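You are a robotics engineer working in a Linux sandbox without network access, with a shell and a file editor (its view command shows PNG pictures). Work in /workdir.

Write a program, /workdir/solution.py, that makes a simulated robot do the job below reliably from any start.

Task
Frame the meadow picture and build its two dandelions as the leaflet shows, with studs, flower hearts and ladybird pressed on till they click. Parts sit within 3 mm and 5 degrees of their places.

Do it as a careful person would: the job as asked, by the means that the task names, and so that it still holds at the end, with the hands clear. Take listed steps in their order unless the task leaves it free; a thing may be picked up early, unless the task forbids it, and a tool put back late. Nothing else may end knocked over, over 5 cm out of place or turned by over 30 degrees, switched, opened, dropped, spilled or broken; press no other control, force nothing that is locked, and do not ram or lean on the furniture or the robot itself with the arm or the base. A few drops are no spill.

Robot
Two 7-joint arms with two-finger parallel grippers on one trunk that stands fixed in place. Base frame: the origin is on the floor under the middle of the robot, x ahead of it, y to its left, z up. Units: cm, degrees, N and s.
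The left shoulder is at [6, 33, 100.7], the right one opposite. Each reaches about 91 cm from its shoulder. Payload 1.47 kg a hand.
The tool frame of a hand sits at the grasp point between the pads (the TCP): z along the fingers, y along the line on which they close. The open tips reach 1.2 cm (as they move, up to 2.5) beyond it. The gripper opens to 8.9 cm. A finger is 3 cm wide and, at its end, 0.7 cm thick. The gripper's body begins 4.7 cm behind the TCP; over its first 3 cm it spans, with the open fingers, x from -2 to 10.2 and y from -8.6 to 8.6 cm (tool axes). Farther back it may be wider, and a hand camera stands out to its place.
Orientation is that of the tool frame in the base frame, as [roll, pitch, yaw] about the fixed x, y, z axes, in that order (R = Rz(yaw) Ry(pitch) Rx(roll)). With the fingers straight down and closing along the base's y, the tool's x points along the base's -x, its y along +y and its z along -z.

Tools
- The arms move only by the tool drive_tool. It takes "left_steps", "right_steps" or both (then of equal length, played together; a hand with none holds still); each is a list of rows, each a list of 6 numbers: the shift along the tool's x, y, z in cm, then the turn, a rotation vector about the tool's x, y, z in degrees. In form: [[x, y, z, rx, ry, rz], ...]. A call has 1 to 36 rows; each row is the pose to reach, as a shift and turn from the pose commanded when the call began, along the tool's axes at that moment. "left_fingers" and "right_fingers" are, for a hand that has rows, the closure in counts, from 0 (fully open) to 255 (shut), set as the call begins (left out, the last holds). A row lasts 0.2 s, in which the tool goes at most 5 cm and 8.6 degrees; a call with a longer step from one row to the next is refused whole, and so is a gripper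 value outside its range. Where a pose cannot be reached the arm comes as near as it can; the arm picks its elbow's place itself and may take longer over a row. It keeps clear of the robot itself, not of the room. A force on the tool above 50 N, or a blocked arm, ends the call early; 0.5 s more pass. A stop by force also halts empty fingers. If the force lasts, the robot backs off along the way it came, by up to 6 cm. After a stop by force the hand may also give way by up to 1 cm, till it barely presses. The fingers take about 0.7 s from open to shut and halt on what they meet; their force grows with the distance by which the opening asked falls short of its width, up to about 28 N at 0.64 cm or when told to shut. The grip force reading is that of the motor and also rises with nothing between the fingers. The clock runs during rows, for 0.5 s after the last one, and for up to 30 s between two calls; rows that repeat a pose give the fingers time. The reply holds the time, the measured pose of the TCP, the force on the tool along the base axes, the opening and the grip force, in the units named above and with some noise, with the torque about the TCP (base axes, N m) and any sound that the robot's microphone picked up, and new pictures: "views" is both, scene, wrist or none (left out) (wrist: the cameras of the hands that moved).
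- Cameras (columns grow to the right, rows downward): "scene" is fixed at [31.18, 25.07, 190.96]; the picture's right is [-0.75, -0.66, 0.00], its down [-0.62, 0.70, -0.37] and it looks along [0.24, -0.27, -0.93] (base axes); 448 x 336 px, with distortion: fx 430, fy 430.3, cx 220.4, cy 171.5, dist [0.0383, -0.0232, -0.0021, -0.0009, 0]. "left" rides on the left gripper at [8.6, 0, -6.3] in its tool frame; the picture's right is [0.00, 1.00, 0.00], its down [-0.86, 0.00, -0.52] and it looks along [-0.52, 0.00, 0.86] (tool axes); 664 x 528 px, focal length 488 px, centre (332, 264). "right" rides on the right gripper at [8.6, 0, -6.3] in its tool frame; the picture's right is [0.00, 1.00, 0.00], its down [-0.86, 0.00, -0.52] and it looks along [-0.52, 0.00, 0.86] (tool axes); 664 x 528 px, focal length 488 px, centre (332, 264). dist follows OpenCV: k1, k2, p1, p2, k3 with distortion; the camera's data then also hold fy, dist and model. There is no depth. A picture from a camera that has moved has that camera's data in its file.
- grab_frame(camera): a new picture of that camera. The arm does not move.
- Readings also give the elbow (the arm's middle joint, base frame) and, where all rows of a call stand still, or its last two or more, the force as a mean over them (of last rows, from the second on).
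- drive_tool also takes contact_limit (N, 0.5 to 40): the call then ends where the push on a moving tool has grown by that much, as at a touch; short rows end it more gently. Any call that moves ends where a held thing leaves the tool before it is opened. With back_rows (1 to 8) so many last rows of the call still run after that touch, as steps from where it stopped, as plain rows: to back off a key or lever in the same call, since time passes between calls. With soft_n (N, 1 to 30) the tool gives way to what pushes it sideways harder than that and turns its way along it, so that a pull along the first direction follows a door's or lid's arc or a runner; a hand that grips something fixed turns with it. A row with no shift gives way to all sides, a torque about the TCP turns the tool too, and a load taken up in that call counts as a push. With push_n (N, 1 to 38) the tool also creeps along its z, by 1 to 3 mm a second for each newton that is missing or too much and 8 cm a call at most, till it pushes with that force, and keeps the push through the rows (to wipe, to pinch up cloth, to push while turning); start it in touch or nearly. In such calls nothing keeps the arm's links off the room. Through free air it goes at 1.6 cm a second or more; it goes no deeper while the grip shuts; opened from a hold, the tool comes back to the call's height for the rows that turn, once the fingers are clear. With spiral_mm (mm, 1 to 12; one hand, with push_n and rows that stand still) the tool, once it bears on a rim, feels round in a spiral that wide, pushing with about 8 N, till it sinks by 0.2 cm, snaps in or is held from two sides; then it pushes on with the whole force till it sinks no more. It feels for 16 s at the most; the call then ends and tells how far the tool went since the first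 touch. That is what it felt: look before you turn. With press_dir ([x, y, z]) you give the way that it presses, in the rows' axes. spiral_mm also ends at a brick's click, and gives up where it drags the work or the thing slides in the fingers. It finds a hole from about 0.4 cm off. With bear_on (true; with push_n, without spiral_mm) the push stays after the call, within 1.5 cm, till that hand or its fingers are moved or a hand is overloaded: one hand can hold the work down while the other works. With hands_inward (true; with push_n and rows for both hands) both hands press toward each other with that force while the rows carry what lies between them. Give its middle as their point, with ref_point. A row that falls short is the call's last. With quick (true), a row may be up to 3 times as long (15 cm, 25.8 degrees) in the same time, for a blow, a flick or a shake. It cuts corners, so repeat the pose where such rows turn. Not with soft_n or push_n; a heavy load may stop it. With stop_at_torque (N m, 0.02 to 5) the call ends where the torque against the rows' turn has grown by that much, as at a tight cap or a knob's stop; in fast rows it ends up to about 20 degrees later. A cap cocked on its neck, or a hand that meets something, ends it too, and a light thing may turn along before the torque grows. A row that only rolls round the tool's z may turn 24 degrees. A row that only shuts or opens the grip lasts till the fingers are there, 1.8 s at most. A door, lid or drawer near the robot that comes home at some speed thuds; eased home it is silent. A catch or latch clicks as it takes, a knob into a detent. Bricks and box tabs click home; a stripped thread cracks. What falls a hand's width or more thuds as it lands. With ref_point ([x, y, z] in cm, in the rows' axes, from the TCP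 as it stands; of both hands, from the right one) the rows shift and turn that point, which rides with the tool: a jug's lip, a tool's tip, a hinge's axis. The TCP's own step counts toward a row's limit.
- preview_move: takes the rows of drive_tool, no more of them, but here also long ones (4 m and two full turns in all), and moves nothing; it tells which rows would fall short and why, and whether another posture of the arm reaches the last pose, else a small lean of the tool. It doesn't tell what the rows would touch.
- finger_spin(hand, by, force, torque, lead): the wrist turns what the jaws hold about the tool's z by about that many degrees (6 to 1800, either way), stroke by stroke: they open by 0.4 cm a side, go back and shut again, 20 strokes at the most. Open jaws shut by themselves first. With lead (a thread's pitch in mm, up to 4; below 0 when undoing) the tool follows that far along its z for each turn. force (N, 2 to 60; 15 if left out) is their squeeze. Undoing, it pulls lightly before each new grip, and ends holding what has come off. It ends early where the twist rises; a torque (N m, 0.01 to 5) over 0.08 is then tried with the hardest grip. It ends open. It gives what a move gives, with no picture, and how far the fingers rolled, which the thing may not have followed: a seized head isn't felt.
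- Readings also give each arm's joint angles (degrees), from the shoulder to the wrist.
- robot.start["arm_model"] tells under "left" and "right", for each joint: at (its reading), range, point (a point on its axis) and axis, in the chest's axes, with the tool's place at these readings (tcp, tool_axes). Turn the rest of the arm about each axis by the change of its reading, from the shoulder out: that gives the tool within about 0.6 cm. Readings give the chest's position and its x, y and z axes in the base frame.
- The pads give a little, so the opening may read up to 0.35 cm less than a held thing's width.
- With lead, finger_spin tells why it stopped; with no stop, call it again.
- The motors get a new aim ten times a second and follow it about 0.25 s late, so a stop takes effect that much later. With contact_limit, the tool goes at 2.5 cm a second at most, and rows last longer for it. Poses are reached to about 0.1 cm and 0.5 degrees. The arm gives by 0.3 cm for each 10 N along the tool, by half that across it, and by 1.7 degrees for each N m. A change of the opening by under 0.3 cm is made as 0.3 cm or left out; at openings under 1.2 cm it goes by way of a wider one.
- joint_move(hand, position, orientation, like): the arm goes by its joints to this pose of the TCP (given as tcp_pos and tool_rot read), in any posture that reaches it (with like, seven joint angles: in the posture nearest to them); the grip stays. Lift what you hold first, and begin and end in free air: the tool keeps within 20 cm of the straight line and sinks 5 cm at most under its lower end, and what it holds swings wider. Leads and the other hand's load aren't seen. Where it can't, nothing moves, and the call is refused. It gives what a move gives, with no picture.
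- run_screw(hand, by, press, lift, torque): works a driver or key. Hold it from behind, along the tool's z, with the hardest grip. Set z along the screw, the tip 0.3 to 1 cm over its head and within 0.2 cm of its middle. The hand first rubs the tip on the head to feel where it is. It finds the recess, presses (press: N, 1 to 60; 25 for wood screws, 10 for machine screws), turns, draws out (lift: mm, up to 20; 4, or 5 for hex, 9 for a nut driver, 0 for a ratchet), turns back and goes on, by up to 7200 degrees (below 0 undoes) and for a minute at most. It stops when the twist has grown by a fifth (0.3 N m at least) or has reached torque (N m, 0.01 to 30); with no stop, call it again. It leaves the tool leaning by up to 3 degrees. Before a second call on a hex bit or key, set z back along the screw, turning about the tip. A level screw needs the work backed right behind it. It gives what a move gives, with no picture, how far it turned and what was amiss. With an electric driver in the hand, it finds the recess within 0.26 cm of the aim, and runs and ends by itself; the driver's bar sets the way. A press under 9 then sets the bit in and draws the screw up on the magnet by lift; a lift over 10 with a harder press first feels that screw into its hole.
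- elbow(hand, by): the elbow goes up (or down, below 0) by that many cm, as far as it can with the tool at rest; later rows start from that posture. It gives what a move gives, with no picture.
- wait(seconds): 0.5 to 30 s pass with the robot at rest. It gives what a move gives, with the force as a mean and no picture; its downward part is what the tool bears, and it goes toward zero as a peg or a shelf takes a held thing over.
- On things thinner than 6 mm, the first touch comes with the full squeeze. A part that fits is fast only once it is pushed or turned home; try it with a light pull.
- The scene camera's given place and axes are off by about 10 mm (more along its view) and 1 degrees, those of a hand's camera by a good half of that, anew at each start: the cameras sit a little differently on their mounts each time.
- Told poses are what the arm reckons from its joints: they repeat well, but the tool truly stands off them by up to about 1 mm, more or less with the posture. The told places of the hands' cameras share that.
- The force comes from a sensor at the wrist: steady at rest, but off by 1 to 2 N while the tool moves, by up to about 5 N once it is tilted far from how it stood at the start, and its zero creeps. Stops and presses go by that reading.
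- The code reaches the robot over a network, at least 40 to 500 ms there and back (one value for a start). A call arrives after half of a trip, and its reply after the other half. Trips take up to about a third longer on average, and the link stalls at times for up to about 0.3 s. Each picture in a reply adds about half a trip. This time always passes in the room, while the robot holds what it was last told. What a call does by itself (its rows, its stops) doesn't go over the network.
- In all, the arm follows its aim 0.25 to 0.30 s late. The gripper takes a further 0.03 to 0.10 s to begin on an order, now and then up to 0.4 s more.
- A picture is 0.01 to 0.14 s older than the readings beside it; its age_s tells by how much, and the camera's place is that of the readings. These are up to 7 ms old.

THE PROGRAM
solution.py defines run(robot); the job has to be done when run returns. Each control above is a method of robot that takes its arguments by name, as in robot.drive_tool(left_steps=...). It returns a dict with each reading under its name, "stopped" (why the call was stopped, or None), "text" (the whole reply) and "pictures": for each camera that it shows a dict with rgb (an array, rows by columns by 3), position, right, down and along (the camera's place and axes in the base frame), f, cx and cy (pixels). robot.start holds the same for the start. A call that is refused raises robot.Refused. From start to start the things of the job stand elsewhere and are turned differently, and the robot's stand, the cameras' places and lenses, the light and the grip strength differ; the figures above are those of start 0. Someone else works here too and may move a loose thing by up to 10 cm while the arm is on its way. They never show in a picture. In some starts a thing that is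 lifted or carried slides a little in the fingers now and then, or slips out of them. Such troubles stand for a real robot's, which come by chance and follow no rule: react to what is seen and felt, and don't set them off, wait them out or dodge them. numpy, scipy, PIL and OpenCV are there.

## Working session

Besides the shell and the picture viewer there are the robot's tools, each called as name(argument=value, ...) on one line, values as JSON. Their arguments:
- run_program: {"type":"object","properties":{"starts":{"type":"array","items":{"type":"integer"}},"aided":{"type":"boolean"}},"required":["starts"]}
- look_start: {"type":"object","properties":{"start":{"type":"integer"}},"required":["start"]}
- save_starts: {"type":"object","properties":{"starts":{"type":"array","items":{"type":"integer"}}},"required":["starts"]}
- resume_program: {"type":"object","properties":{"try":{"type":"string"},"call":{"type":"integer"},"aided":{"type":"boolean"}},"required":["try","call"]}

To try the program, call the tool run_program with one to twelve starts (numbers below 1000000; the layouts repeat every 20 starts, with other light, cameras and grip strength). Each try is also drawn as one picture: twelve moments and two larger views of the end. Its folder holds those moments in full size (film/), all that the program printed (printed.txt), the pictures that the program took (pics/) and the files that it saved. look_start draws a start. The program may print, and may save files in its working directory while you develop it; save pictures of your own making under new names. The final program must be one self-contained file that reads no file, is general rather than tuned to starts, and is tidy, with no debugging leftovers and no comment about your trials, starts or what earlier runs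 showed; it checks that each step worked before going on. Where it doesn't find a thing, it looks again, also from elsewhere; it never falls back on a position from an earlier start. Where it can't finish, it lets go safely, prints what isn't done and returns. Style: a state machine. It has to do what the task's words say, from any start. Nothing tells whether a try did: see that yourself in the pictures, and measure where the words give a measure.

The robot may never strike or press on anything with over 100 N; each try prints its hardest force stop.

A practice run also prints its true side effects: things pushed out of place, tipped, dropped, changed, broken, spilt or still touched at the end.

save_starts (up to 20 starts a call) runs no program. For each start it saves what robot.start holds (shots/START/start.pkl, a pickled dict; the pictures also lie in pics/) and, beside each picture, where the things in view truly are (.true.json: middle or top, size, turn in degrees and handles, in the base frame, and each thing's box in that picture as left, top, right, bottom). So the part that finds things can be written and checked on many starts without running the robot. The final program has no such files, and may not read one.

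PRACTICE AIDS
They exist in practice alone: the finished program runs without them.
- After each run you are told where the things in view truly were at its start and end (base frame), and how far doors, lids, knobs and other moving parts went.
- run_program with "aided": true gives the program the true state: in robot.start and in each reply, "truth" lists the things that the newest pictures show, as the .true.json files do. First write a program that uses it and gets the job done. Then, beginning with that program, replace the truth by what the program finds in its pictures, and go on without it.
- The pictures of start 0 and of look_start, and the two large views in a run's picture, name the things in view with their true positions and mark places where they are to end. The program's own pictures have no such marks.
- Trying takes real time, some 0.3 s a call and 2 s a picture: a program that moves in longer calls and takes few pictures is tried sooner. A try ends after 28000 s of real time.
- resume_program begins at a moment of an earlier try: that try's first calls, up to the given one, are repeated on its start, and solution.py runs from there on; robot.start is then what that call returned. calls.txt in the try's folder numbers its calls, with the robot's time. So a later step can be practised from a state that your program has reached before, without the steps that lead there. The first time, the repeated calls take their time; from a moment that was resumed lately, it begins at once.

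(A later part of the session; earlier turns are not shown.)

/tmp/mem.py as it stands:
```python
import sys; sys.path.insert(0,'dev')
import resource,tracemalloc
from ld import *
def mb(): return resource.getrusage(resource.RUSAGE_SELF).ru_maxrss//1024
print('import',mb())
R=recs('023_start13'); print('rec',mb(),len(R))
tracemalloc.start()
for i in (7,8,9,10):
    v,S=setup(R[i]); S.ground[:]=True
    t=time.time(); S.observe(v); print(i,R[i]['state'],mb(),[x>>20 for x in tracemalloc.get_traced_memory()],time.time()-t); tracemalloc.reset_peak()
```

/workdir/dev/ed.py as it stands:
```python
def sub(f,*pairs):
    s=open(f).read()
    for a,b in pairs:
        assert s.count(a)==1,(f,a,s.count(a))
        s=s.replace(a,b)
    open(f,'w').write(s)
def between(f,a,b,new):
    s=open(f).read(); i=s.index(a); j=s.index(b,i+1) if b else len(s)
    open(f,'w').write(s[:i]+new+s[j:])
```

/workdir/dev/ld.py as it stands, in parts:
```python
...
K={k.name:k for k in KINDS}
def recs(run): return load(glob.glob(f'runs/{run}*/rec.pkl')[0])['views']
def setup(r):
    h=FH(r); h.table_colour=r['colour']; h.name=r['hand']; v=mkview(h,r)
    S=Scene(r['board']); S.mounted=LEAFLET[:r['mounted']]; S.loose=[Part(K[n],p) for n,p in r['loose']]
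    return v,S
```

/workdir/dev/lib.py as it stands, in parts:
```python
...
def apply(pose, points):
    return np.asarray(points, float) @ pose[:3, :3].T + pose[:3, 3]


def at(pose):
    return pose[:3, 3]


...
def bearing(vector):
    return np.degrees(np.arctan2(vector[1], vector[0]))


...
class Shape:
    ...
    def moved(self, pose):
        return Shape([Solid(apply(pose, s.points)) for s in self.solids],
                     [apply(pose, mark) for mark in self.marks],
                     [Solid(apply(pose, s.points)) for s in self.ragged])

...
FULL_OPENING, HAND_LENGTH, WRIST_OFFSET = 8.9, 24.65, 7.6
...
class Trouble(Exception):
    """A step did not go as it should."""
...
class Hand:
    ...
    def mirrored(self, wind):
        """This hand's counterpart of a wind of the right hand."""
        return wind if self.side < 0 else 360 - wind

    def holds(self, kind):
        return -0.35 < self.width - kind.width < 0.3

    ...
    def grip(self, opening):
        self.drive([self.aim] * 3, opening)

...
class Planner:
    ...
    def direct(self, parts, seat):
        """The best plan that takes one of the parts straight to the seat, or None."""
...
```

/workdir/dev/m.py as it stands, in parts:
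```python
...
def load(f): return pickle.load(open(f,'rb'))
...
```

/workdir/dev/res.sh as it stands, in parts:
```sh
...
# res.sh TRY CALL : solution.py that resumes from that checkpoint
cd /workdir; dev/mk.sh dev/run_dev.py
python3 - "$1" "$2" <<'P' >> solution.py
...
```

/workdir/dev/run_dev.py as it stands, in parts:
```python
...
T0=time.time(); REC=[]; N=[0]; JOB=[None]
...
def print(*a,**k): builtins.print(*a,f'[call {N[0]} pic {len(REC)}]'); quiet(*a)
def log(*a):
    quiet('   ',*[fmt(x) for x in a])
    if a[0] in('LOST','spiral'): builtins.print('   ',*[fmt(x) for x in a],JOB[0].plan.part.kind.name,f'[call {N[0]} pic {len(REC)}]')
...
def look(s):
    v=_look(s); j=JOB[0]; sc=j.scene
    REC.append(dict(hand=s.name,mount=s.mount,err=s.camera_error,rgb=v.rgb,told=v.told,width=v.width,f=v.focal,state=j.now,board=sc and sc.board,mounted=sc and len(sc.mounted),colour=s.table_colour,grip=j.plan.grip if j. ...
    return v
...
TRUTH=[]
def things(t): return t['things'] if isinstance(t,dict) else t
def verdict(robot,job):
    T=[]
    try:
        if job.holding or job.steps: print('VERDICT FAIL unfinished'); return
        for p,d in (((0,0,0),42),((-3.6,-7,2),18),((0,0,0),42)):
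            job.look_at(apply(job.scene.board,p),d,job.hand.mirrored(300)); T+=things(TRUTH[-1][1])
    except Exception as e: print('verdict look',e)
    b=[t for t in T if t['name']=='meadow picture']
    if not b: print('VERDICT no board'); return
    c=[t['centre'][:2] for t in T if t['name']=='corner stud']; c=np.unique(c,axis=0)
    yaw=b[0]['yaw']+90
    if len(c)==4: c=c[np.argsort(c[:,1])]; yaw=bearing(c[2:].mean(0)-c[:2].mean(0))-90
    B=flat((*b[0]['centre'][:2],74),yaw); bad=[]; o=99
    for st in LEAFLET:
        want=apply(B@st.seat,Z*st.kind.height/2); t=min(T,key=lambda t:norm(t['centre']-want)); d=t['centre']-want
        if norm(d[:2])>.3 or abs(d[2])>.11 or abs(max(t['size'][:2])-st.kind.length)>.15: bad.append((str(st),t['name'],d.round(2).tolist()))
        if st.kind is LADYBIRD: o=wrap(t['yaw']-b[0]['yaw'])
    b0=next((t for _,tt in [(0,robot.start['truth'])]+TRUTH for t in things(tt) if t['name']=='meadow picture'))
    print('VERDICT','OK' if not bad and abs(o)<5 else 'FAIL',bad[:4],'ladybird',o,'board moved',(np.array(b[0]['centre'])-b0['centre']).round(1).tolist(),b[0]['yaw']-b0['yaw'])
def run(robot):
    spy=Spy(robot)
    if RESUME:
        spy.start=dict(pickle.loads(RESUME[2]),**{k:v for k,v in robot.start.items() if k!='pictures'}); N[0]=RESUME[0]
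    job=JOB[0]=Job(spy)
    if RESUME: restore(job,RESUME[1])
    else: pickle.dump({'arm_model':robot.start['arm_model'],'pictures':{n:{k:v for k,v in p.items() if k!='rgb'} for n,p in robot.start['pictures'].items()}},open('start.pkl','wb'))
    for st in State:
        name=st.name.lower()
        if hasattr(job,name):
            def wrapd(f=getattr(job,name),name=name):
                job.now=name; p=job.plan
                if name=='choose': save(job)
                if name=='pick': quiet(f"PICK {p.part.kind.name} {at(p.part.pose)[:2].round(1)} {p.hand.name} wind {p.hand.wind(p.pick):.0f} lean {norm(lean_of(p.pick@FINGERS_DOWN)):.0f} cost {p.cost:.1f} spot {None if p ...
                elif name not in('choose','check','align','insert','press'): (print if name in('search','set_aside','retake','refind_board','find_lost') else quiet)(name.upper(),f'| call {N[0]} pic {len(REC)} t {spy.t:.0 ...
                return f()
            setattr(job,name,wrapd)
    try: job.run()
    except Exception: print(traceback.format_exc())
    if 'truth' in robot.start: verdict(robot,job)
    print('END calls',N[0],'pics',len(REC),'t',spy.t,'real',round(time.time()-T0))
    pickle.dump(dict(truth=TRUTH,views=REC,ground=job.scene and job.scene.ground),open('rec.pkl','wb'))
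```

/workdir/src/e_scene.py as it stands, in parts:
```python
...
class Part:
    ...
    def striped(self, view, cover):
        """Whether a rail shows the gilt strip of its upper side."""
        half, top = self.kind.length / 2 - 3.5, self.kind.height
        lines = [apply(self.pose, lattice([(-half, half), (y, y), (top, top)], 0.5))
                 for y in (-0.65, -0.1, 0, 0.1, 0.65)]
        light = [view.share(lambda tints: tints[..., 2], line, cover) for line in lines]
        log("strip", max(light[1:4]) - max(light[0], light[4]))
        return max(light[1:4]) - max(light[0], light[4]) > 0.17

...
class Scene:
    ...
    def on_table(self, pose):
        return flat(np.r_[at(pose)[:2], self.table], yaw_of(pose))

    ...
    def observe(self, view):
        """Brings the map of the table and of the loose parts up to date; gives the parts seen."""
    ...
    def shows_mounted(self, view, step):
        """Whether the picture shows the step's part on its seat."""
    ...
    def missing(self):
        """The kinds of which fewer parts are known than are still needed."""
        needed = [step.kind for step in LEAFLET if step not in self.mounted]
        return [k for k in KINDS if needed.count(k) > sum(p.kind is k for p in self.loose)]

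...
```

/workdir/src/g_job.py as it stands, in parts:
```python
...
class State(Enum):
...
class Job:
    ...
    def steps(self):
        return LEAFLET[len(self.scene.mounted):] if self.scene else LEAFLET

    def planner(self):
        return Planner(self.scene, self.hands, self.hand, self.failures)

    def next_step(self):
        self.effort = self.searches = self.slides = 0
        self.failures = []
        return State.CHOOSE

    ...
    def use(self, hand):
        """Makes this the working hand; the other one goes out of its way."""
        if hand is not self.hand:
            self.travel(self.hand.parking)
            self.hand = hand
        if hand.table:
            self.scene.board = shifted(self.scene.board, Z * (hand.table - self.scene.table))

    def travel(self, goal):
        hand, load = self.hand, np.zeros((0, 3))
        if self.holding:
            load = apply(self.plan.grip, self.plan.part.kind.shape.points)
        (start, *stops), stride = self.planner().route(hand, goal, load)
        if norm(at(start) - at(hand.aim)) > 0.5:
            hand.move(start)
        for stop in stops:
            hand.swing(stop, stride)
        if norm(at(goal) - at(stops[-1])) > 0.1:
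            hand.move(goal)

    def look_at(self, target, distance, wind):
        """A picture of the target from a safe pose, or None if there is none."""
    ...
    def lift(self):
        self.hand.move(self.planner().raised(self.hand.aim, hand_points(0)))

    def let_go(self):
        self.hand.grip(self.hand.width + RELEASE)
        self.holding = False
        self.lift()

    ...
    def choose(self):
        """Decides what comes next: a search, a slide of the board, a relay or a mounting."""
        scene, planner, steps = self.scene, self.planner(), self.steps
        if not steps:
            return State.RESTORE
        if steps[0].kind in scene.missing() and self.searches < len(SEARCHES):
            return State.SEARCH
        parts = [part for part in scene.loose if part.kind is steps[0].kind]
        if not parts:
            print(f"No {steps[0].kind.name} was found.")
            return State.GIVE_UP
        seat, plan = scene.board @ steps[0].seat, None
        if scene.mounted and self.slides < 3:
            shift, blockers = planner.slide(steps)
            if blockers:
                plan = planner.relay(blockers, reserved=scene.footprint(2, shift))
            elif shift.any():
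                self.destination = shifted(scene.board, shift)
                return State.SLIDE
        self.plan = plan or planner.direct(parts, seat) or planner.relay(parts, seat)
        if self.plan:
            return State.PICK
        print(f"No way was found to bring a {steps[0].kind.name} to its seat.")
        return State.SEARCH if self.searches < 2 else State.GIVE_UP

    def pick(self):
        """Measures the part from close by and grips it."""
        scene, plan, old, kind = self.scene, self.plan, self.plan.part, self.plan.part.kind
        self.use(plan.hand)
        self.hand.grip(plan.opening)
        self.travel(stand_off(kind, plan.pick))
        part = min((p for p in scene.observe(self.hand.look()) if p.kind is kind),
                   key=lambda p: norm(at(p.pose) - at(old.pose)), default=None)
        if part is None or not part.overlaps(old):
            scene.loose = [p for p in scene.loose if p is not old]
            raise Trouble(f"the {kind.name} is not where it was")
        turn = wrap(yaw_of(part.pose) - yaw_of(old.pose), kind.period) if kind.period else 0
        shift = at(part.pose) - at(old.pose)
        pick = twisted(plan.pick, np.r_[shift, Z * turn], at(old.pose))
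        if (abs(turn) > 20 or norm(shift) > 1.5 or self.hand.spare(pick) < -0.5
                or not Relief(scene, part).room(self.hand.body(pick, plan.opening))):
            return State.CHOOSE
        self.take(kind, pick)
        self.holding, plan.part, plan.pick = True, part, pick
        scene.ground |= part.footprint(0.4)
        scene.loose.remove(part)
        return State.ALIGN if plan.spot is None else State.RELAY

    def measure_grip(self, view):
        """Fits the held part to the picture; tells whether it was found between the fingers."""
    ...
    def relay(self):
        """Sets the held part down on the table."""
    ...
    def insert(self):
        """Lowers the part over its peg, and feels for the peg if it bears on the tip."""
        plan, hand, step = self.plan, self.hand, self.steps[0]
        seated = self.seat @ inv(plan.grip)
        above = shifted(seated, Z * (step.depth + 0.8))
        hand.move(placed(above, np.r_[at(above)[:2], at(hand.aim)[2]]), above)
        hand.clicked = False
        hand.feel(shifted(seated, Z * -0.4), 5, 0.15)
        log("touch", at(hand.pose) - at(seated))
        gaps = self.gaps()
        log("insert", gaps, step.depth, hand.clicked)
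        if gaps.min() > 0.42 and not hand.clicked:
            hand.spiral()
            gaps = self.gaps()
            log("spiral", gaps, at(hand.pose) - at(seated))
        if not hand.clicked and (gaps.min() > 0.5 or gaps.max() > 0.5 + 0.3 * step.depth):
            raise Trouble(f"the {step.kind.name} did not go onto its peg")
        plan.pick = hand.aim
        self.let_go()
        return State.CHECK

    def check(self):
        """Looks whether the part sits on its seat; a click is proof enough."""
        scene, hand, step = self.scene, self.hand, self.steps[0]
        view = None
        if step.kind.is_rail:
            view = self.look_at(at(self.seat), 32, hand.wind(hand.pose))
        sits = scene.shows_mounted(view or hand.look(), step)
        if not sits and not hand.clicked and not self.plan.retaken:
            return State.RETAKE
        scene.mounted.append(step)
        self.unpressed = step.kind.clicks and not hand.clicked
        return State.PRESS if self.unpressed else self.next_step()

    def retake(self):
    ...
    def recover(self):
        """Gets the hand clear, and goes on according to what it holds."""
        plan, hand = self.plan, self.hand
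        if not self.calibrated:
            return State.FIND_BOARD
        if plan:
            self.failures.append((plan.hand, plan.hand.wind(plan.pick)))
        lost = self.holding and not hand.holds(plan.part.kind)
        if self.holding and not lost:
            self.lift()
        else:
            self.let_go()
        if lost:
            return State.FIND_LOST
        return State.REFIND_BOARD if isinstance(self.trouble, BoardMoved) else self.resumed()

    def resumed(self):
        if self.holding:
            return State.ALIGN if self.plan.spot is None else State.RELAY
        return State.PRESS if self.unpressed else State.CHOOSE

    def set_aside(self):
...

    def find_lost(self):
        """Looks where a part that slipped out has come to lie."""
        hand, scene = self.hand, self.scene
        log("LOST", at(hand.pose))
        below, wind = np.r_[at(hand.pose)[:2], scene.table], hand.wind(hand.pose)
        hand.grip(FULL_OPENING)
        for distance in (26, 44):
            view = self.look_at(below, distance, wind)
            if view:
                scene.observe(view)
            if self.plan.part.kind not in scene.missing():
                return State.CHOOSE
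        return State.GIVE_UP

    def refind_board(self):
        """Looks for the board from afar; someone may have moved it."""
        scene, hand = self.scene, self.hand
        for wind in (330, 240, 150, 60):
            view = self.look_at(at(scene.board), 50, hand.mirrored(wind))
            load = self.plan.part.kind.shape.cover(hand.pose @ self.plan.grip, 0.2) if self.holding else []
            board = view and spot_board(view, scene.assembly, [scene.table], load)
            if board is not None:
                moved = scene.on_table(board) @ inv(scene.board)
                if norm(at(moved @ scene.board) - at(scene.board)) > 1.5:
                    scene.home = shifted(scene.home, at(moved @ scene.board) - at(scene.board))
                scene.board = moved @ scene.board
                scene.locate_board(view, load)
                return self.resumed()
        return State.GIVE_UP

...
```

View /workdir/v/s1.png

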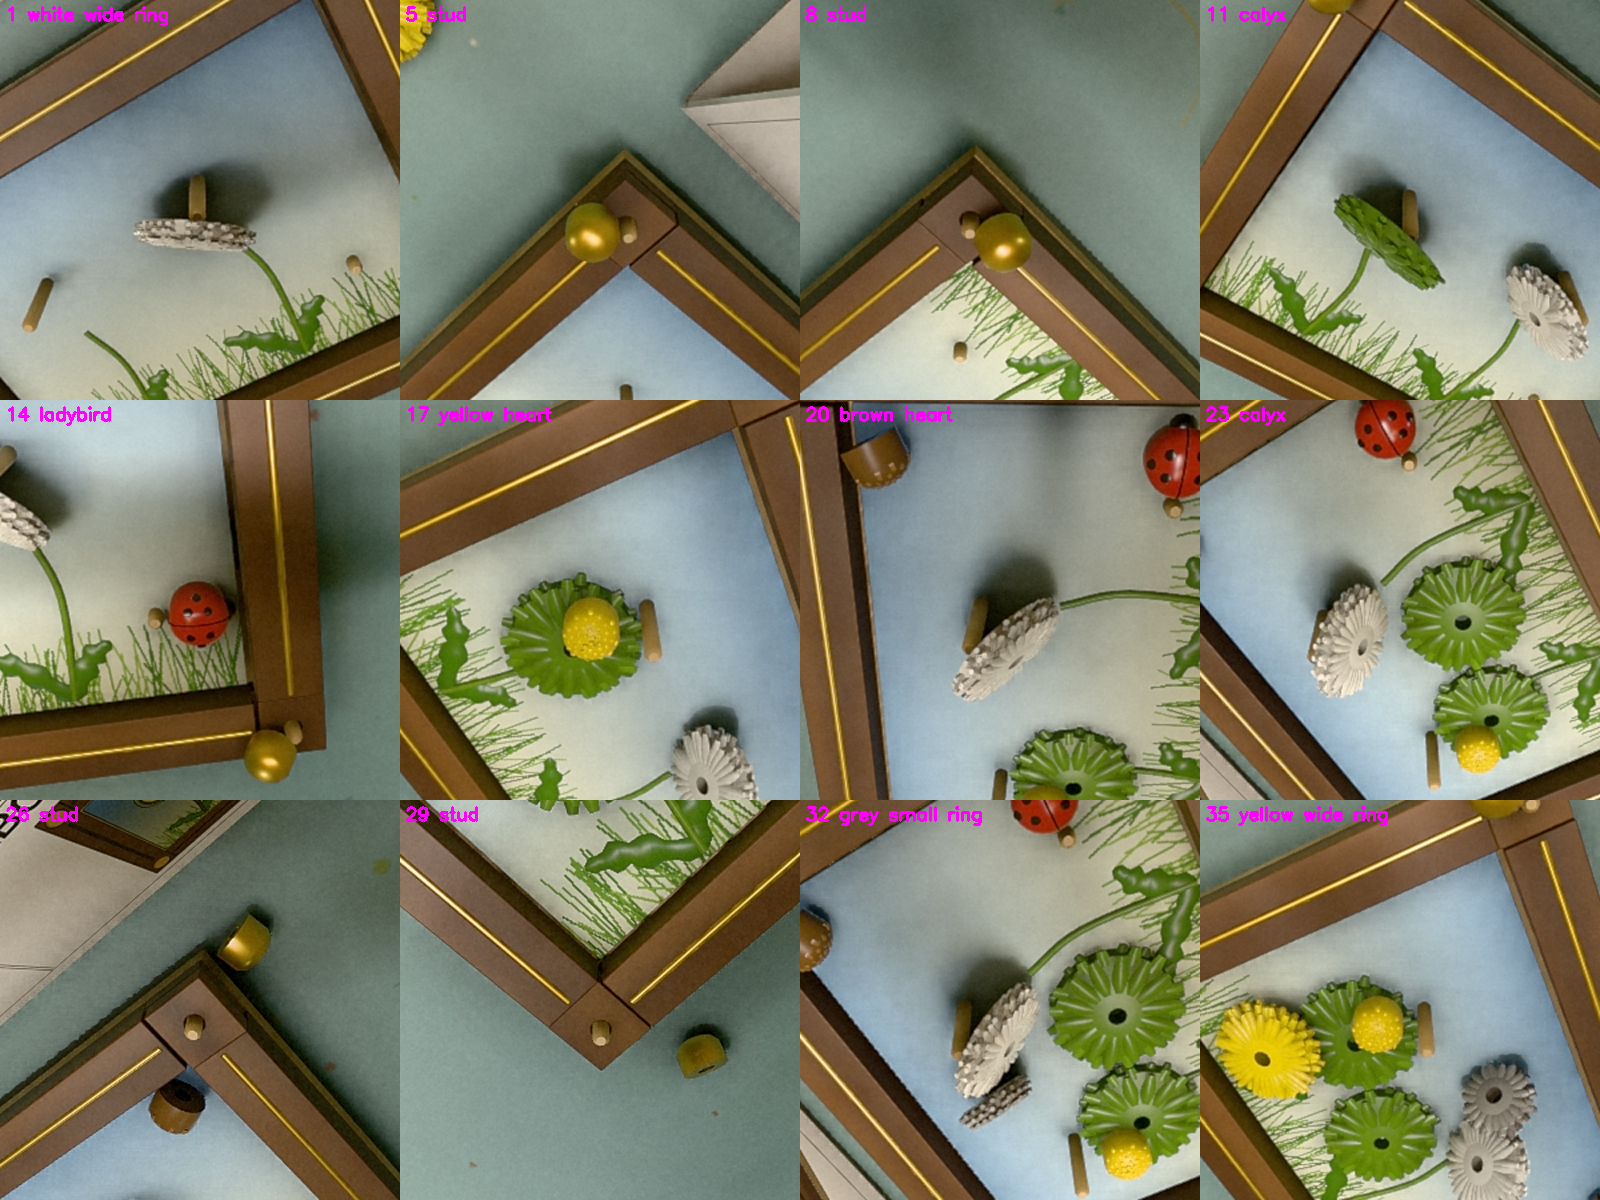

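```bash
cd /workdir; cat > /tmp/e3.py <<'E'
import sys; sys.path.insert(0,'dev')
from ed import *
sub('src/g_job.py',
("""        self.plan = plan or planner.direct(parts, seat) or planner.relay(parts, seat)
        if self.plan:
            return State.PICK
""","""        self.plan = plan or planner.direct(parts, seat) or planner.relay(parts, seat)
        if self.plan:
            return State.PICK
"""),
("""        self.holding, plan.part, plan.pick = True, part, pick
""","""        plan.part, plan.pick = part, pick
        if not self.measure_grip(self.hand.look()) and len(self.failures) < 3:
            raise Trouble(f"the {kind.name} does not lie between the fingers as it should")
        self.holding = True
"""),
("""        plan.pick = hand.aim
        self.let_go()
""","""        plan.pick, plan.part.pose = hand.aim, self.seat
        self.let_go()
"""),
("""        lost = self.holding and not hand.holds(plan.part.kind)
        if self.holding and not lost:
            self.lift()
        else:
            self.let_go()
        if lost:
            return State.FIND_LOST
        return State.REFIND_BOARD if isinstance(self.trouble, BoardMoved) else self.resumed()
""","""        if self.holding:
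            plan.part.pose = hand.pose @ plan.grip
        if self.holding and hand.holds(plan.part.kind):
            self.lift()
        else:
            self.let_go()
        return State.REFIND_BOARD if isinstance(self.trouble, BoardMoved) else self.resumed()
"""),
("""        return State.PRESS if self.unpressed else State.CHOOSE
""","""        if self.plan and self.plan.part.kind in self.scene.missing():
            return State.FIND_LOST
        return State.PRESS if self.unpressed else State.CHOOSE
"""))
between('src/g_job.py','    def find_lost(self):','    def refind_board(','''    def find_lost(self):
        """Looks from several sides for a part that has slipped out or was moved."""
        hand, scene, part, step = self.hand, self.scene, self.plan.part, self.steps[0]
        log("LOST", at(part.pose))
        place, wind = at(scene.on_table(part.pose)), hand.wind(hand.pose)
        hand.grip(FULL_OPENING)
        for distance, turn in ((26, 0), (30, 90), (22, 270), (34, 180)):
            view = self.look_at(place, part.kind.length + distance, (wind + turn) % 360)
            if view:
                scene.observe(view)
                if part.kind not in scene.missing():
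                    return State.CHOOSE
                if part.kind is step.kind and scene.shows_mounted(view, step):
                    return self.seated()
        return State.SEARCH

''')
sub('src/g_job.py',
("""        scene.mounted.append(step)
        self.unpressed = step.kind.clicks and not hand.clicked
        return State.PRESS if self.unpressed else self.next_step()
""","""        return self.seated()

    def seated(self):
        step = self.steps[0]
        self.scene.mounted.append(step)
        self.unpressed = step.kind.clicks and not self.hand.clicked
        return State.PRESS if self.unpressed else self.next_step()
"""),
("""        self.use(plan.hand)
        self.hand.grip(plan.opening)
""","""        self.use(plan.hand)
        self.hand.clicked = False
        self.hand.grip(plan.opening)
"""))
# dev: keep pictures on disk, verdict from more views
sub('dev/run_dev.py',
("rgb=v.rgb,told","rgb=cv2.imencode('.png',v.rgb,[cv2.IMWRITE_PNG_COMPRESSION,1])[1],told"),
("""        for p,d in (((0,0,0),42),((-3.6,-7,2),18),((0,0,0),42)):
            job.look_at(apply(job.scene.board,p),d,job.hand.mirrored(300)); T+=things(TRUTH[-1][1])
""","""        for p,d in (((-3.6,-7,2),16),((0,0,0),42)):
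            job.look_at(apply(job.scene.board,p),d,job.hand.mirrored(300)); T+=things(TRUTH[-1][1])
"""),
("""    if not b: print('VERDICT no board'); return
    c=[t['centre'][:2] for t in T if t['name']=='corner stud']; c=np.unique(c,axis=0)
    yaw=b[0]['yaw']+90
    if len(c)==4: c=c[np.argsort(c[:,1])]; yaw=bearing(c[2:].mean(0)-c[:2].mean(0))-90
""","""    c=[t['centre'][:2] for t in T if t['name']=='corner stud']; c=np.unique(c,axis=0)
    if len(c)!=4: print('VERDICT studs?',c); return
    c=c[np.argsort(c[:,1])]; yaw=bearing(c[2:].mean(0)-c[:2].mean(0))-90
    b=[dict(centre=np.r_[c.mean(0),0],yaw=yaw-90)]
"""),
("if norm(d[:2])>.3 or","if t.get('tilt',0)>4 or norm(d[:2])>.3 or"),
("'ladybird',o,'board moved',(np.array(b[0]['centre'])-b0['centre']).round(1).tolist(),b[0]['yaw']-b0['yaw'])","'ladybird %.1f'%o,'board moved',(np.array(b[0]['centre'])-b0['centre'])[:2].round(1).tolist(),'%.1f'%(b[0]['yaw']-b0['yaw']))"),
("'real',round(time.time()-T0))","'real',round(time.time()-T0),'MB',__import__('resource').getrusage(0).ru_maxrss//1024)"))
sub('dev/ld.py',("def recs(run): return load(glob.glob(f'runs/{run}*/rec.pkl')[0])['views']","""def recs(run):
    R=load(sorted(glob.glob(f'runs/{run}/rec.pkl') or glob.glob(f'runs/{run}*/rec.pkl'))[0])['views']
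    for r in R:
        if r['rgb'].ndim<3: r['rgb']=cv2.imdecode(r['rgb'],1)
    return R"""))
sub('src/e_scene.py',("""        log("strip", max(light[1:4]) - max(light[0], light[4]))\n""",""))
E
python3 /tmp/e3.py; dev/mk.sh dev/run_dev.py; df -h /workdir | tail -1; du -sh runs; python3 /tmp/mem.py
```

```text
/dev/vda        252G  4.6G   77G   6% /
3.1G	runs
import 93
rec 188 100
7 calibrate 273 [20, 66] 3.1904757022857666
8 calibrate 278 [20, 65] 3.7512331008911133
9 calibrate 278 [20, 66] 1.749340534210205
10 calibrate 278 [20, 64] 2.7380566596984863
```

run_program(starts=[3,10,12,15,16,17,18,19], aided=true)

```text
start 3: the program ran to its end; ended at 887 s after 454 calls; force stops 0; side effects: none; picture: runs/025_start3/film.png
truly, at the start (base frame, cm): long frame rail middle [46.6, -1.7, 74.9], turned -90.0 degrees; short frame rail middle [68.6, -21.7, 74.9], turned 12.0 degrees; long frame rail middle [52.4, 2.3, 74.9], turned -88.0 degrees; short frame rail middle [78.6, -34.0, 74.9], turned -30.0 degrees; calyx middle [61.8, 15.1, 74.4], turned 0.0 degrees; wide petal ring middle [43.8, 28.7, 74.4], turned -132.0 degrees; small petal ring middle [53.6, 19.0, 74.4], turned 174.0 degrees; calyx middle [70.6, 15.0, 74.4], turned 101.0 degrees; wide petal ring middle [54.8, 36.3, 74.4], turned 127.0 degrees; small petal ring middle [60.1, 22.2, 74.4], turned -179.0 degrees; corner stud middle [45.8, -27.4, 74.7], turned 10.0 degrees; corner stud middle [59.5, -33.6, 74.7], turned -22.0 degrees; corner stud middle [54.8, -27.3, 74.7], turned -132.0 degrees; corner stud middle [44.2, -19.0, 74.7], turned 140.0 degrees; flower heart middle [41.8, 18.0, 74.7], turned -179.0 degrees; flower heart middle [47.6, 21.7, 74.7], turned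 -32.0 degrees
truly, at the end (base frame, cm): long frame rail middle [63.9, -6.6, 76.1], turned 89.0 degrees; short frame rail middle [55.0, -18.2, 76.1], turned -1.0 degrees; long frame rail middle [46.3, -6.5, 76.1], turned -91.0 degrees; short frame rail middle [55.3, 5.1, 76.1], turned -1.0 degrees; calyx middle [57.4, -1.4, 76.1], turned -15.0 degrees; wide petal ring middle [57.4, -1.4, 77.0], turned -164.0 degrees; small petal ring middle [57.4, -1.4, 77.9], turned 158.0 degrees; calyx middle [58.1, -9.6, 76.1], turned 116.0 degrees; wide petal ring middle [58.1, -9.6, 77.0], turned 97.0 degrees; small petal ring middle [58.1, -9.7, 77.9], turned 150.0 degrees; corner stud middle [46.6, 5.2, 77.7], turned 39.0 degrees; corner stud middle [64.0, 5.0, 77.7], turned 8.0 degrees; corner stud middle [63.6, -18.4, 77.7], turned -118.0 degrees; corner stud middle [46.2, -18.2, 77.7], turned 138.0 degrees; flower heart middle [57.4, -1.4, 79.2], turned 165.0 degrees; flower heart middle [58.1, -9.6, 79.2], turned 73.0 degrees
    spiral [0.38] [0.07, 0.04, 0.33] stud [call 177 pic 48]
SET_ASIDE | call 448 pic 105 t 876  [call 448 pic 105]
SET_ASIDE | call 448 pic 105 t 876  [call 448 pic 105]
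Not done: ladybird (meadow) [call 454 pic 105]
VERDICT FAIL unfinished [call 454 pic 105]
END calls 454 pics 105 t 886.8 real 550 MB 302 [call 454 pic 105]

start 10: the program crashed; ended at 1000 s after 498 calls; force stops 0; side effects: none; picture: runs/025_start10/film.png
truly, at the start (base frame, cm): long frame rail middle [40.1, -6.8, 74.9], turned -92.0 degrees; short frame rail middle [50.1, -31.7, 74.9], turned 93.0 degrees; long frame rail middle [47.0, -1.7, 74.9], turned -95.0 degrees; short frame rail middle [71.0, -35.7, 74.9], turned 21.0 degrees; calyx middle [63.8, 24.7, 74.4], turned 164.0 degrees; wide petal ring middle [42.5, 28.5, 74.4], turned -83.0 degrees; small petal ring middle [67.0, 15.9, 74.4], turned -158.0 degrees; calyx middle [61.0, 36.3, 74.4], turned 18.0 degrees; wide petal ring middle [55.4, 19.9, 74.4], turned 80.0 degrees; small petal ring middle [47.5, 16.9, 74.4], turned -12.0 degrees; corner stud middle [61.0, -43.3, 74.7], turned 41.0 degrees; corner stud middle [43.2, -31.2, 74.7], turned 88.0 degrees; corner stud middle [50.5, -47.3, 74.7], turned -25.0 degrees; corner stud middle [45.4, -43.5, 74.7], turned -148.0 degrees; flower heart middle [39.7, 20.2, 74.7], turned 12.0 degrees; flower heart middle [56.7, 29.0, 74.7], turned -82.0 degrees
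truly, at the end (base frame, cm): long frame rail middle [70.3, -4.1, 76.1], turned 89.0 degrees; short frame rail middle [61.4, -15.6, 76.1], turned 179.0 degrees; long frame rail middle [53.0, -3.7, 76.1], turned -91.0 degrees; short frame rail middle [61.9, 7.7, 76.1], turned 179.0 degrees; calyx middle [64.0, 1.2, 76.1], turned 133.0 degrees; wide petal ring middle [63.9, 1.2, 77.0], turned -114.0 degrees; small petal ring middle [63.9, 1.1, 77.9], turned -174.0 degrees; calyx middle [64.5, -7.0, 76.1], turned 2.0 degrees; wide petal ring middle [64.5, -7.0, 77.0], turned 64.0 degrees; small petal ring middle [64.5, -7.0, 77.9], turned -28.0 degrees; corner stud middle [70.1, -15.8, 77.7], turned 70.0 degrees; corner stud middle [52.7, -15.5, 77.7], turned 101.0 degrees; corner stud middle [53.1, 7.9, 77.7], turned 37.0 degrees; corner stud middle [70.5, 7.6, 77.7], turned -101.0 degrees; flower heart middle [63.9, 1.2, 79.2], turned -64.0 degrees; flower heart middle [64.6, -7.0, 79.2], turned 8.0 degrees
PICK: the fingers hold 0.99 cm, not a stud [call 210 pic 54]
PICK: the stud is not where it was [call 215 pic 55]
FIND_LOST | call 217 pic 55 t 455  [call 217 pic 55]
    LOST [45.48, -43.53, 74.0] stud [call 217 pic 55]
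SEARCH | call 231 pic 59 t 483 ['stud'] [call 231 pic 59]
    spiral [0.27] [-0.08, 0.04, 0.37] stud [call 256 pic 65]
    spiral [0.21] [-0.29, 0.14, 0.32] stud [call 288 pic 71]
The picture is finished. [call 492 pic 114]
Traceback (most recent call last):
  File "solution.py", line 1979, in run
    if 'truth' in robot.start: verdict(robot,job)
                               ~~~~~~~^^^^^^^^^^^
  File "solution.py", line 1958, in verdict
    b0=next((t for _,tt in [(0,robot.start['truth'])]+TRUTH for t in things(tt) if t['name']=='meadow picture'))
StopIteration

start 12: the program ran to its end; ended at 779 s after 407 calls; force stops 0; side effects: none; picture: runs/025_start12/film.png
truly, at the start (base frame, cm): long frame rail middle [41.5, -12.1, 74.9], turned -85.0 degrees; short frame rail middle [60.7, -32.2, 74.9], turned 11.0 degrees; long frame rail middle [47.0, -14.4, 74.9], turned -90.0 degrees; short frame rail middle [68.4, -43.6, 74.9], turned 173.0 degrees; calyx middle [51.4, 13.8, 74.4], turned 174.0 degrees; wide petal ring middle [71.6, 14.5, 74.4], turned -130.0 degrees; small petal ring middle [45.2, 23.9, 74.4], turned -132.0 degrees; calyx middle [61.2, 11.6, 74.4], turned -63.0 degrees; wide petal ring middle [65.5, 24.6, 74.4], turned -110.0 degrees; small petal ring middle [47.8, 4.1, 74.4], turned 81.0 degrees; corner stud middle [48.4, -49.1, 74.7], turned 39.0 degrees; corner stud middle [52.5, -39.2, 74.7], turned -132.0 degrees; corner stud middle [37.2, -36.8, 74.7], turned -84.0 degrees; corner stud middle [47.2, -53.5, 74.7], turned -129.0 degrees; flower heart middle [84.1, 11.4, 74.7], turned -133.0 degrees; flower heart middle [35.8, -5.4, 74.7], turned 141.0 degrees
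truly, at the end (base frame, cm): long frame rail middle [67.3, -13.7, 76.1], turned -90.0 degrees; short frame rail middle [58.6, -25.4, 76.1], turned 0.0 degrees; long frame rail middle [49.9, -13.6, 76.1], turned -90.0 degrees; short frame rail middle [58.7, -2.0, 76.1], turned 180.0 degrees; calyx middle [61.7, -16.6, 76.1], turned 144.0 degrees; wide petal ring middle [60.9, -8.5, 77.0], turned -146.0 degrees; small petal ring middle [60.9, -8.4, 77.9], turned -162.0 degrees; calyx middle [60.9, -8.5, 76.1], turned -91.0 degrees; wide petal ring middle [61.7, -16.7, 77.0], turned -140.0 degrees; small petal ring middle [61.6, -16.7, 77.9], turned 50.0 degrees; corner stud middle [67.3, -25.4, 77.7], turned 69.0 degrees; corner stud middle [49.9, -25.3, 77.7], turned -117.0 degrees; corner stud middle [50.0, -1.9, 77.7], turned -30.0 degrees; corner stud middle [67.4, -2.0, 77.7], turned -98.0 degrees; flower heart middle [84.1, 11.4, 74.7], turned -133.0 degrees; flower heart middle [35.8, -5.4, 74.7], turned 141.0 degrees
    spiral [0.38, -0.08] [-0.13, -0.17, 0.13] short rail [call 137 pic 38]
    spiral [0.22, 0.01] [-0.2, -0.15, -0.1] short rail [call 160 pic 44]
No way was found to bring a yellow heart to its seat. [call 401 pic 90]
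SEARCH | call 401 pic 90 t 766 [] [call 401 pic 90]
No way was found to bring a yellow heart to its seat. [call 401 pic 90]
SEARCH | call 401 pic 90 t 766 [] [call 401 pic 90]
No way was found to bring a yellow heart to its seat. [call 401 pic 90]
Not done: yellow heart (left flower), brown heart (right flower), ladybird (meadow) [call 407 pic 90]
VERDICT FAIL unfinished [call 407 pic 90]
END calls 407 pics 90 t 778.9 real 465 MB 305 [call 407 pic 90]

start 15: the program ran to its end; ended at 1220 s after 532 calls; force stops 0; side effects: none; picture: runs/025_start15/film.png
truly, at the start (base frame, cm): long frame rail middle [46.6, 2.2, 74.9], turned -89.0 degrees; short frame rail middle [66.2, -17.1, 74.9], turned 5.0 degrees; long frame rail middle [52.9, -0.7, 74.9], turned -92.0 degrees; short frame rail middle [70.3, -31.4, 74.9], turned 130.0 degrees; calyx middle [48.8, 32.6, 74.4], turned -28.0 degrees; wide petal ring middle [67.0, 30.1, 74.4], turned -162.0 degrees; small petal ring middle [56.6, 23.3, 74.4], turned -89.0 degrees; calyx middle [86.7, 30.9, 74.4], turned -112.0 degrees; wide petal ring middle [69.3, 20.9, 74.4], turned -133.0 degrees; small petal ring middle [43.6, 24.9, 74.4], turned 160.0 degrees; corner stud middle [58.1, -27.9, 74.7], turned 19.0 degrees; corner stud middle [54.0, -31.4, 74.7], turned 163.0 degrees; corner stud middle [44.1, -36.1, 74.7], turned 144.0 degrees; corner stud middle [54.2, -22.0, 74.7], turned 30.0 degrees; flower heart middle [55.4, 36.2, 74.7], turned -34.0 degrees; flower heart middle [41.3, 11.6, 74.7], turned 9.0 degrees
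truly, at the end (base frame, cm): long frame rail middle [75.3, 1.5, 76.1], turned 90.0 degrees; short frame rail middle [66.5, -10.2, 76.1], turned 0.0 degrees; long frame rail middle [57.9, 1.5, 76.1], turned -90.0 degrees; short frame rail middle [66.6, 13.2, 76.1], turned -180.0 degrees; calyx middle [68.8, 6.7, 76.1], turned -73.0 degrees; wide petal ring middle [68.7, 6.7, 77.0], turned -179.0 degrees; small petal ring middle [68.7, 6.7, 77.9], turned -104.0 degrees; calyx middle [69.6, -1.5, 76.1], turned -142.0 degrees; wide petal ring middle [69.5, -1.5, 77.0], turned -119.0 degrees; small petal ring middle [69.5, -1.5, 77.9], turned 144.0 degrees; corner stud middle [75.2, -10.2, 77.7], turned 35.0 degrees; corner stud middle [57.9, 13.2, 77.7], turned -172.0 degrees; corner stud middle [75.3, 13.2, 77.7], turned -152.0 degrees; corner stud middle [57.8, -10.2, 77.7], turned 47.0 degrees; flower heart middle [68.8, 6.7, 79.2], turned -65.0 degrees; flower heart middle [69.5, -1.5, 79.2], turned -52.0 degrees
PICK: the long rail is not where it was [call 120 pic 32]
FIND_LOST | call 122 pic 32 t 314  [call 122 pic 32]
    LOST [55.98, 40.98, 74.03] long rail [call 122 pic 32]
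    # 245 drive_tool stopped in row 4 (right hand): the held thing left the tool; the commanded pose is now the measured one [] [call 245 pic 60]
ALIGN: stopped in row 4 (right hand): the held thing left the tool; the commanded pose is now the measured one [call 245 pic 60]
FIND_LOST | call 247 pic 60 t 582  [call 247 pic 60]
    LOST [53.99, -31.41, 80.81] stud [call 247 pic 60]
    spiral [0.35] [-0.05, 0.17, 0.27] stud [call 267 pic 66]
    spiral [0.27] [0.09, -0.01, 0.3] yellow heart [call 461 pic 107]
The picture is finished. [call 526 pic 121]
VERDICT OK [] ladybird 0.2 board moved [-0.2, 0.0] -0.2 [call 532 pic 123]
END calls 532 pics 123 t 1219.1 real 698 MB 309 [call 532 pic 123]

start 16: the program ran to its end; ended at 1044 s after 473 calls; force stops 0; side effects: none; picture: runs/025_start16/film.png
truly, at the start (base frame, cm): long frame rail middle [41.2, 5.2, 74.9], turned 87.0 degrees; short frame rail middle [59.7, -19.6, 74.9], turned 0.0 degrees; long frame rail middle [47.8, -3.0, 74.9], turned -85.0 degrees; short frame rail middle [69.3, -36.2, 74.9], turned -83.0 degrees; calyx middle [66.5, 20.4, 74.4], turned 16.0 degrees; wide petal ring middle [44.2, 29.2, 74.4], turned 31.0 degrees; small petal ring middle [56.0, 20.9, 74.4], turned 32.0 degrees; calyx middle [79.0, 33.6, 74.4], turned 24.0 degrees; wide petal ring middle [75.3, 24.6, 74.4], turned 105.0 degrees; small petal ring middle [65.5, 30.4, 74.4], turned 106.0 degrees; corner stud middle [46.2, -33.1, 74.7], turned 65.0 degrees; corner stud middle [49.6, -27.6, 74.7], turned 171.0 degrees; corner stud middle [53.6, -32.9, 74.7], turned -177.0 degrees; corner stud middle [40.7, -34.2, 74.7], turned -168.0 degrees; flower heart middle [42.3, 40.3, 74.7], turned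 -37.0 degrees; flower heart middle [50.1, 17.3, 74.7], turned 44.0 degrees
truly, at the end (base frame, cm): long frame rail middle [66.2, -0.7, 76.1], turned 89.0 degrees; short frame rail middle [57.4, -12.3, 76.1], turned -1.0 degrees; long frame rail middle [48.7, -0.5, 76.1], turned -91.0 degrees; short frame rail middle [57.6, 11.1, 76.1], turned -1.0 degrees; calyx middle [59.7, 4.6, 76.1], turned 0.0 degrees; wide petal ring middle [59.7, 4.6, 77.0], turned 15.0 degrees; small petal ring middle [59.7, 4.6, 77.9], turned 15.0 degrees; calyx middle [60.4, -3.6, 76.1], turned 8.0 degrees; wide petal ring middle [60.4, -3.6, 77.0], turned 104.0 degrees; small petal ring middle [60.4, -3.6, 77.9], turned 76.0 degrees; corner stud middle [48.8, 11.2, 77.7], turned 111.0 degrees; corner stud middle [48.6, -12.2, 77.7], turned -178.0 degrees; corner stud middle [66.0, -12.3, 77.7], turned -163.0 degrees; corner stud middle [66.2, 11.1, 77.7], turned -136.0 degrees; flower heart middle [59.7, 4.6, 79.2], turned -52.0 degrees; flower heart middle [60.4, -3.6, 79.2], turned -76.0 degrees
    # 103 drive_tool stopped in row 4 (left hand): the held thing left the tool; the commanded pose is now the measured one [] [call 103 pic 30]
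ALIGN: stopped in row 4 (left hand): the held thing left the tool; the commanded pose is now the measured one [call 103 pic 30]
FIND_LOST | call 105 pic 30 t 264  [call 105 pic 30]
    LOST [41.24, 5.32, 80.72] long rail [call 105 pic 30]
PICK: the fingers hold 3.73 cm, not a white wide ring [call 335 pic 79]
PICK: the white wide ring is not where it was [call 340 pic 80]
RETAKE | call 393 pic 92 t 861  [call 393 pic 92]
    spiral [0.31] [0.07, -0.03, 0.35] yellow heart [call 424 pic 99]
    spiral [0.09] [-0.08, 0.01, 0.3] brown heart [call 447 pic 105]
SET_ASIDE | call 467 pic 108 t 1030  [call 467 pic 108]
SET_ASIDE | call 467 pic 108 t 1030  [call 467 pic 108]
Not done: ladybird (meadow) [call 473 pic 108]
VERDICT FAIL unfinished [call 473 pic 108]
END calls 473 pics 108 t 1043.9 real 613 MB 304 [call 473 pic 108]

start 17: the program ran to its end; ended at 1369 s after 582 calls; force stops 0; side effects: none; picture: runs/025_start17/film.png
truly, at the start (base frame, cm): long frame rail middle [46.1, -8.5, 74.9], turned -90.0 degrees; short frame rail middle [69.0, -46.0, 74.9], turned -64.0 degrees; long frame rail middle [52.9, -6.8, 74.9], turned -89.0 degrees; short frame rail middle [67.2, -32.8, 74.9], turned 0.0 degrees; calyx middle [65.5, 12.8, 74.4], turned 75.0 degrees; wide petal ring middle [81.3, 22.0, 74.4], turned -23.0 degrees; small petal ring middle [55.5, 22.8, 74.4], turned -88.0 degrees; calyx middle [73.4, 10.3, 74.4], turned -178.0 degrees; wide petal ring middle [62.4, 30.8, 74.4], turned -102.0 degrees; small petal ring middle [44.2, 13.6, 74.4], turned 167.0 degrees; corner stud middle [49.0, -39.0, 74.7], turned -76.0 degrees; corner stud middle [47.0, -25.7, 74.7], turned -69.0 degrees; corner stud middle [41.0, -4.7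, 74.7], turned 143.0 degrees; corner stud middle [52.5, -30.2, 74.7], turned -112.0 degrees; flower heart middle [51.4, 14.2, 74.7], turned -160.0 degrees; flower heart middle [51.9, 28.9, 74.7], turned 68.0 degrees
truly, at the end (base frame, cm): long frame rail middle [64.8, -8.5, 76.1], turned -92.0 degrees; short frame rail middle [56.4, 3.4, 76.1], turned -2.0 degrees; long frame rail middle [47.3, -8.1, 76.1], turned -92.0 degrees; short frame rail middle [55.7, -20.0, 76.1], turned -2.0 degrees; calyx middle [58.5, -3.2, 76.1], turned 58.0 degrees; wide petal ring middle [58.5, -3.3, 77.0], turned -58.0 degrees; small petal ring middle [58.5, -3.2, 77.9], turned -105.0 degrees; calyx middle [59.0, -11.4, 76.1], turned -165.0 degrees; wide petal ring middle [59.0, -11.4, 77.0], turned -138.0 degrees; small petal ring middle [59.0, -11.4, 77.9], turned 150.0 degrees; corner stud middle [65.1, 3.1, 77.7], turned -39.0 degrees; corner stud middle [47.0, -19.8, 77.7], turned -69.0 degrees; corner stud middle [47.7, 3.6, 77.7], turned 151.0 degrees; corner stud middle [64.4, -20.3, 77.7], turned -99.0 degrees; flower heart middle [58.4, -3.2, 79.2], turned -177.0 degrees; flower heart middle [59.0, -11.4, 79.2], turned -23.0 degrees
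tool; the commanded pose is now the measured one [call 80 pic 24]
FIND_LOST | call 82 pic 24 t 226  [call 82 pic 24]
    LOST [52.92, -6.79, 80.84] long rail [call 82 pic 24]
PICK: the long rail does not lie between the fingers as it should [call 125 pic 34]
PICK: the long rail is not where it was [call 130 pic 35]
FIND_LOST | call 132 pic 35 t 337  [call 132 pic 35]
    LOST [46.04, -8.52, 74.0] long rail [call 132 pic 35]
    # 166 drive_tool stopped in row 4 (right hand): the held thing left the tool; the commanded pose is now the measured one [] [call 166 pic 43]
ALIGN: stopped in row 4 (right hand): the held thing left the tool; the commanded pose is now the measured one [call 166 pic 43]
FIND_LOST | call 168 pic 43 t 417  [call 168 pic 43]
    LOST [67.05, -32.69, 80.72] short rail [call 168 pic 43]
    spiral [-0.09, 0.1] [-0.37, 0.23, -0.14] short rail [call 188 pic 49]
    spiral [-0.09, 0.02] [-0.03, 0.08, -0.08] short rail [call 210 pic 55]
RETAKE | call 427 pic 102 t 1004  [call 427 pic 102]
    spiral [-0.11] [-0.04, 0.05, -0.11] grey small ring [call 437 pic 103]
    # 501 joint_move stopped (right hand): the held thing left the tool; the commanded pose is now the measured one [] [call 501 pic 116]
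ALIGN: stopped (right hand): the held thing left the tool; the commanded pose is now the measured one [call 501 pic 116]
FIND_LOST | call 503 pic 116 t 1164  [call 503 pic 116]
    LOST [68.21, -23.97, 80.88] ladybird [call 503 pic 116]
PICK: the ladybird is not where it was [call 512 pic 119]
FIND_LOST | call 514 pic 119 t 1194  [call 514 pic 119]
    LOST [73.93, -22.71, 73.96] ladybird [call 514 pic 119]
PICK: the fingers hold 1.61 cm, not a ladybird [call 526 pic 122]
PICK: the ladybird is not where it was [call 546 pic 128]
FIND_LOST | call 548 pic 128 t 1289  [call 548 pic 128]
    LOST [73.51, -22.63, 73.96] ladybird [call 548 pic 128]
PICK: the ladybird is not where it was [call 554 pic 130]
FIND_LOST | call 556 pic 130 t 1310  [call 556 pic 130]
    LOST [73.24, -22.31, 73.96] ladybird [call 556 pic 130]
PICK: the ladybird is not where it was [call 562 pic 132]
FIND_LOST | call 564 pic 132 t 1327  [call 564 pic 132]
    LOST [73.47, -22.51, 73.96] ladybird [call 564 pic 132]
SET_ASIDE | call 576 pic 136 t 1355  [call 576 pic 136]
SET_ASIDE | call 576 pic 136 t 1355  [call 576 pic 136]
Not done: ladybird (meadow) [call 582 pic 136]
VERDICT FAIL unfinished [call 582 pic 136]
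END calls 582 pics 136 t 1368.6 real 734 MB 306 [call 582 pic 136]

start 18: the program ran to its end; ended at 841 s after 466 calls; force stops 0; side effects: none; picture: runs/025_start18/film.png
truly, at the start (base frame, cm): long frame rail middle [41.4, -9.7, 74.9], turned 96.0 degrees; short frame rail middle [56.5, -21.5, 74.9], turned -178.0 degrees; long frame rail middle [47.1, -3.2, 74.9], turned -91.0 degrees; short frame rail middle [65.8, -28.1, 74.9], turned 179.0 degrees; calyx middle [57.2, 17.5, 74.4], turned -39.0 degrees; wide petal ring middle [67.2, 19.3, 74.4], turned 162.0 degrees; small petal ring middle [76.7, 26.7, 74.4], turned -46.0 degrees; calyx middle [68.3, 29.9, 74.4], turned 153.0 degrees; wide petal ring middle [46.3, 16.2, 74.4], turned 144.0 degrees; small petal ring middle [46.2, 26.0, 74.4], turned 8.0 degrees; corner stud middle [74.5, -35.5, 74.7], turned -114.0 degrees; corner stud middle [56.6, -36.6, 74.7], turned 84.0 degrees; corner stud middle [39.8, 8.7, 74.7], turned -121.0 degrees; corner stud middle [50.5, -31.1, 74.7], turned -134.0 degrees; flower heart middle [49.0, 35.0, 74.7], turned -72.0 degrees; flower heart middle [58.1, 25.7, 74.7], turned 11.0 degrees
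truly, at the end (base frame, cm): long frame rail middle [70.4, -3.6, 76.1], turned -90.0 degrees; short frame rail middle [61.8, -15.3, 76.1], turned -180.0 degrees; long frame rail middle [53.1, -3.6, 76.1], turned -90.0 degrees; short frame rail middle [61.7, 8.1, 76.1], turned 0.0 degrees; calyx middle [63.9, 1.5, 76.1], turned -68.0 degrees; wide petal ring middle [63.8, 1.5, 77.0], turned 147.0 degrees; small petal ring middle [63.9, 1.5, 77.9], turned -76.0 degrees; calyx middle [64.7, -6.7, 76.1], turned 123.0 degrees; wide petal ring middle [64.6, -6.6, 77.0], turned 144.0 degrees; small petal ring middle [64.7, -6.7, 77.9], turned -22.0 degrees; corner stud middle [70.4, -15.3, 77.7], turned -68.0 degrees; corner stud middle [70.4, 8.1, 77.7], turned 110.0 degrees; corner stud middle [53.0, 8.0, 77.7], turned -132.0 degrees; corner stud middle [53.0, -15.4, 77.7], turned -119.0 degrees; flower heart middle [63.9, 1.6, 79.2], turned 18.0 degrees; flower heart middle [64.7, -6.6, 79.2], turned -156.0 degrees
    spiral [0.28, -0.07] [0.03, 0.0, -0.19] short rail [call 124 pic 36]
    spiral [0.36] [-0.08, 0.1, 0.25] yellow heart [call 387 pic 93]
    spiral [0.15] [-0.1, 0.03, 0.32] brown heart [call 412 pic 99]
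    spiral [0.15] [0.01, 0.08, 0.19] ladybird [call 444 pic 106]
The picture is finished. [call 460 pic 110]
VERDICT OK [] ladybird -1.0 board moved [0.0, -0.2] 0.0 [call 466 pic 112]
END calls 466 pics 112 t 840.7 real 563 MB 309 [call 466 pic 112]

start 19: the program ran to its end; ended at 746 s after 404 calls; force stops 0; side effects: none; picture: runs/025_start19/film.png
truly, at the start (base frame, cm): long frame rail middle [46.1, -8.5, 74.9], turned -90.0 degrees; short frame rail middle [67.4, -26.0, 74.9], turned 1.0 degrees; long frame rail middle [52.2, -9.9, 74.9], turned -93.0 degrees; short frame rail middle [65.1, -32.5, 74.9], turned 2.0 degrees; calyx middle [70.4, 11.1, 74.4], turned 118.0 degrees; wide petal ring middle [59.4, 12.6, 74.4], turned -101.0 degrees; small petal ring middle [66.0, 31.8, 74.4], turned -135.0 degrees; calyx middle [74.3, 27.6, 74.4], turned 57.0 degrees; wide petal ring middle [49.0, 29.8, 74.4], turned -172.0 degrees; small petal ring middle [51.3, 17.0, 74.4], turned -7.0 degrees; corner stud middle [73.4, -40.1, 74.7], turned -110.0 degrees; corner stud middle [48.6, -28.7, 74.7], turned -54.0 degrees; corner stud middle [50.1, 7.5, 74.7], turned -173.0 degrees; corner stud middle [43.2, -31.6, 74.7], turned 161.0 degrees; flower heart middle [44.2, 11.0, 74.7], turned 143.0 degrees; flower heart middle [59.2, 27.5, 74.7], turned -110.0 degrees
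truly, at the end (base frame, cm): long frame rail middle [65.0, -8.6, 76.1], turned 90.0 degrees; short frame rail middle [56.2, -20.2, 76.1], turned 0.0 degrees; long frame rail middle [47.5, -8.5, 76.1], turned -91.0 degrees; short frame rail middle [56.3, 3.1, 76.1], turned 0.0 degrees; calyx middle [58.5, -3.4, 76.1], turned 59.0 degrees; wide petal ring middle [58.5, -3.4, 77.0], turned -117.0 degrees; small petal ring middle [58.5, -3.4, 77.9], turned -165.0 degrees; calyx middle [59.2, -11.6, 76.1], turned 27.0 degrees; wide petal ring middle [59.3, -11.6, 77.0], turned 157.0 degrees; small petal ring middle [59.3, -11.6, 77.9], turned -22.0 degrees; corner stud middle [64.8, -20.3, 77.7], turned -95.0 degrees; corner stud middle [47.4, -20.2, 77.7], turned -40.0 degrees; corner stud middle [47.6, 3.2, 77.7], turned -174.0 degrees; corner stud middle [65.0, 3.1, 77.7], turned -169.0 degrees; flower heart middle [44.2, 11.0, 74.7], turned 143.0 degrees; flower heart middle [59.2, 27.5, 74.7], turned -110.0 degrees
    # 76 drive_tool stopped in row 4 (left hand): the held thing left the tool; the commanded pose is now the measured one [] [call 76 pic 23]
ALIGN: stopped in row 4 (left hand): the held thing left the tool; the commanded pose is now the measured one [call 76 pic 23]
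FIND_LOST | call 78 pic 23 t 183  [call 78 pic 23]
    LOST [52.03, -9.83, 80.38] long rail [call 78 pic 23]
    spiral [0.38] [0.11, 0.03, 0.35] stud [call 198 pic 53]
SET_ASIDE | call 398 pic 95 t 723  [call 398 pic 95]
SET_ASIDE | call 398 pic 95 t 723  [call 398 pic 95]
Not done: yellow heart (left flower), brown heart (right flower), ladybird (meadow) [call 404 pic 95]
VERDICT FAIL unfinished [call 404 pic 95]
END calls 404 pics 95 t 745.5 real 505 MB 304 [call 404 pic 95]
```

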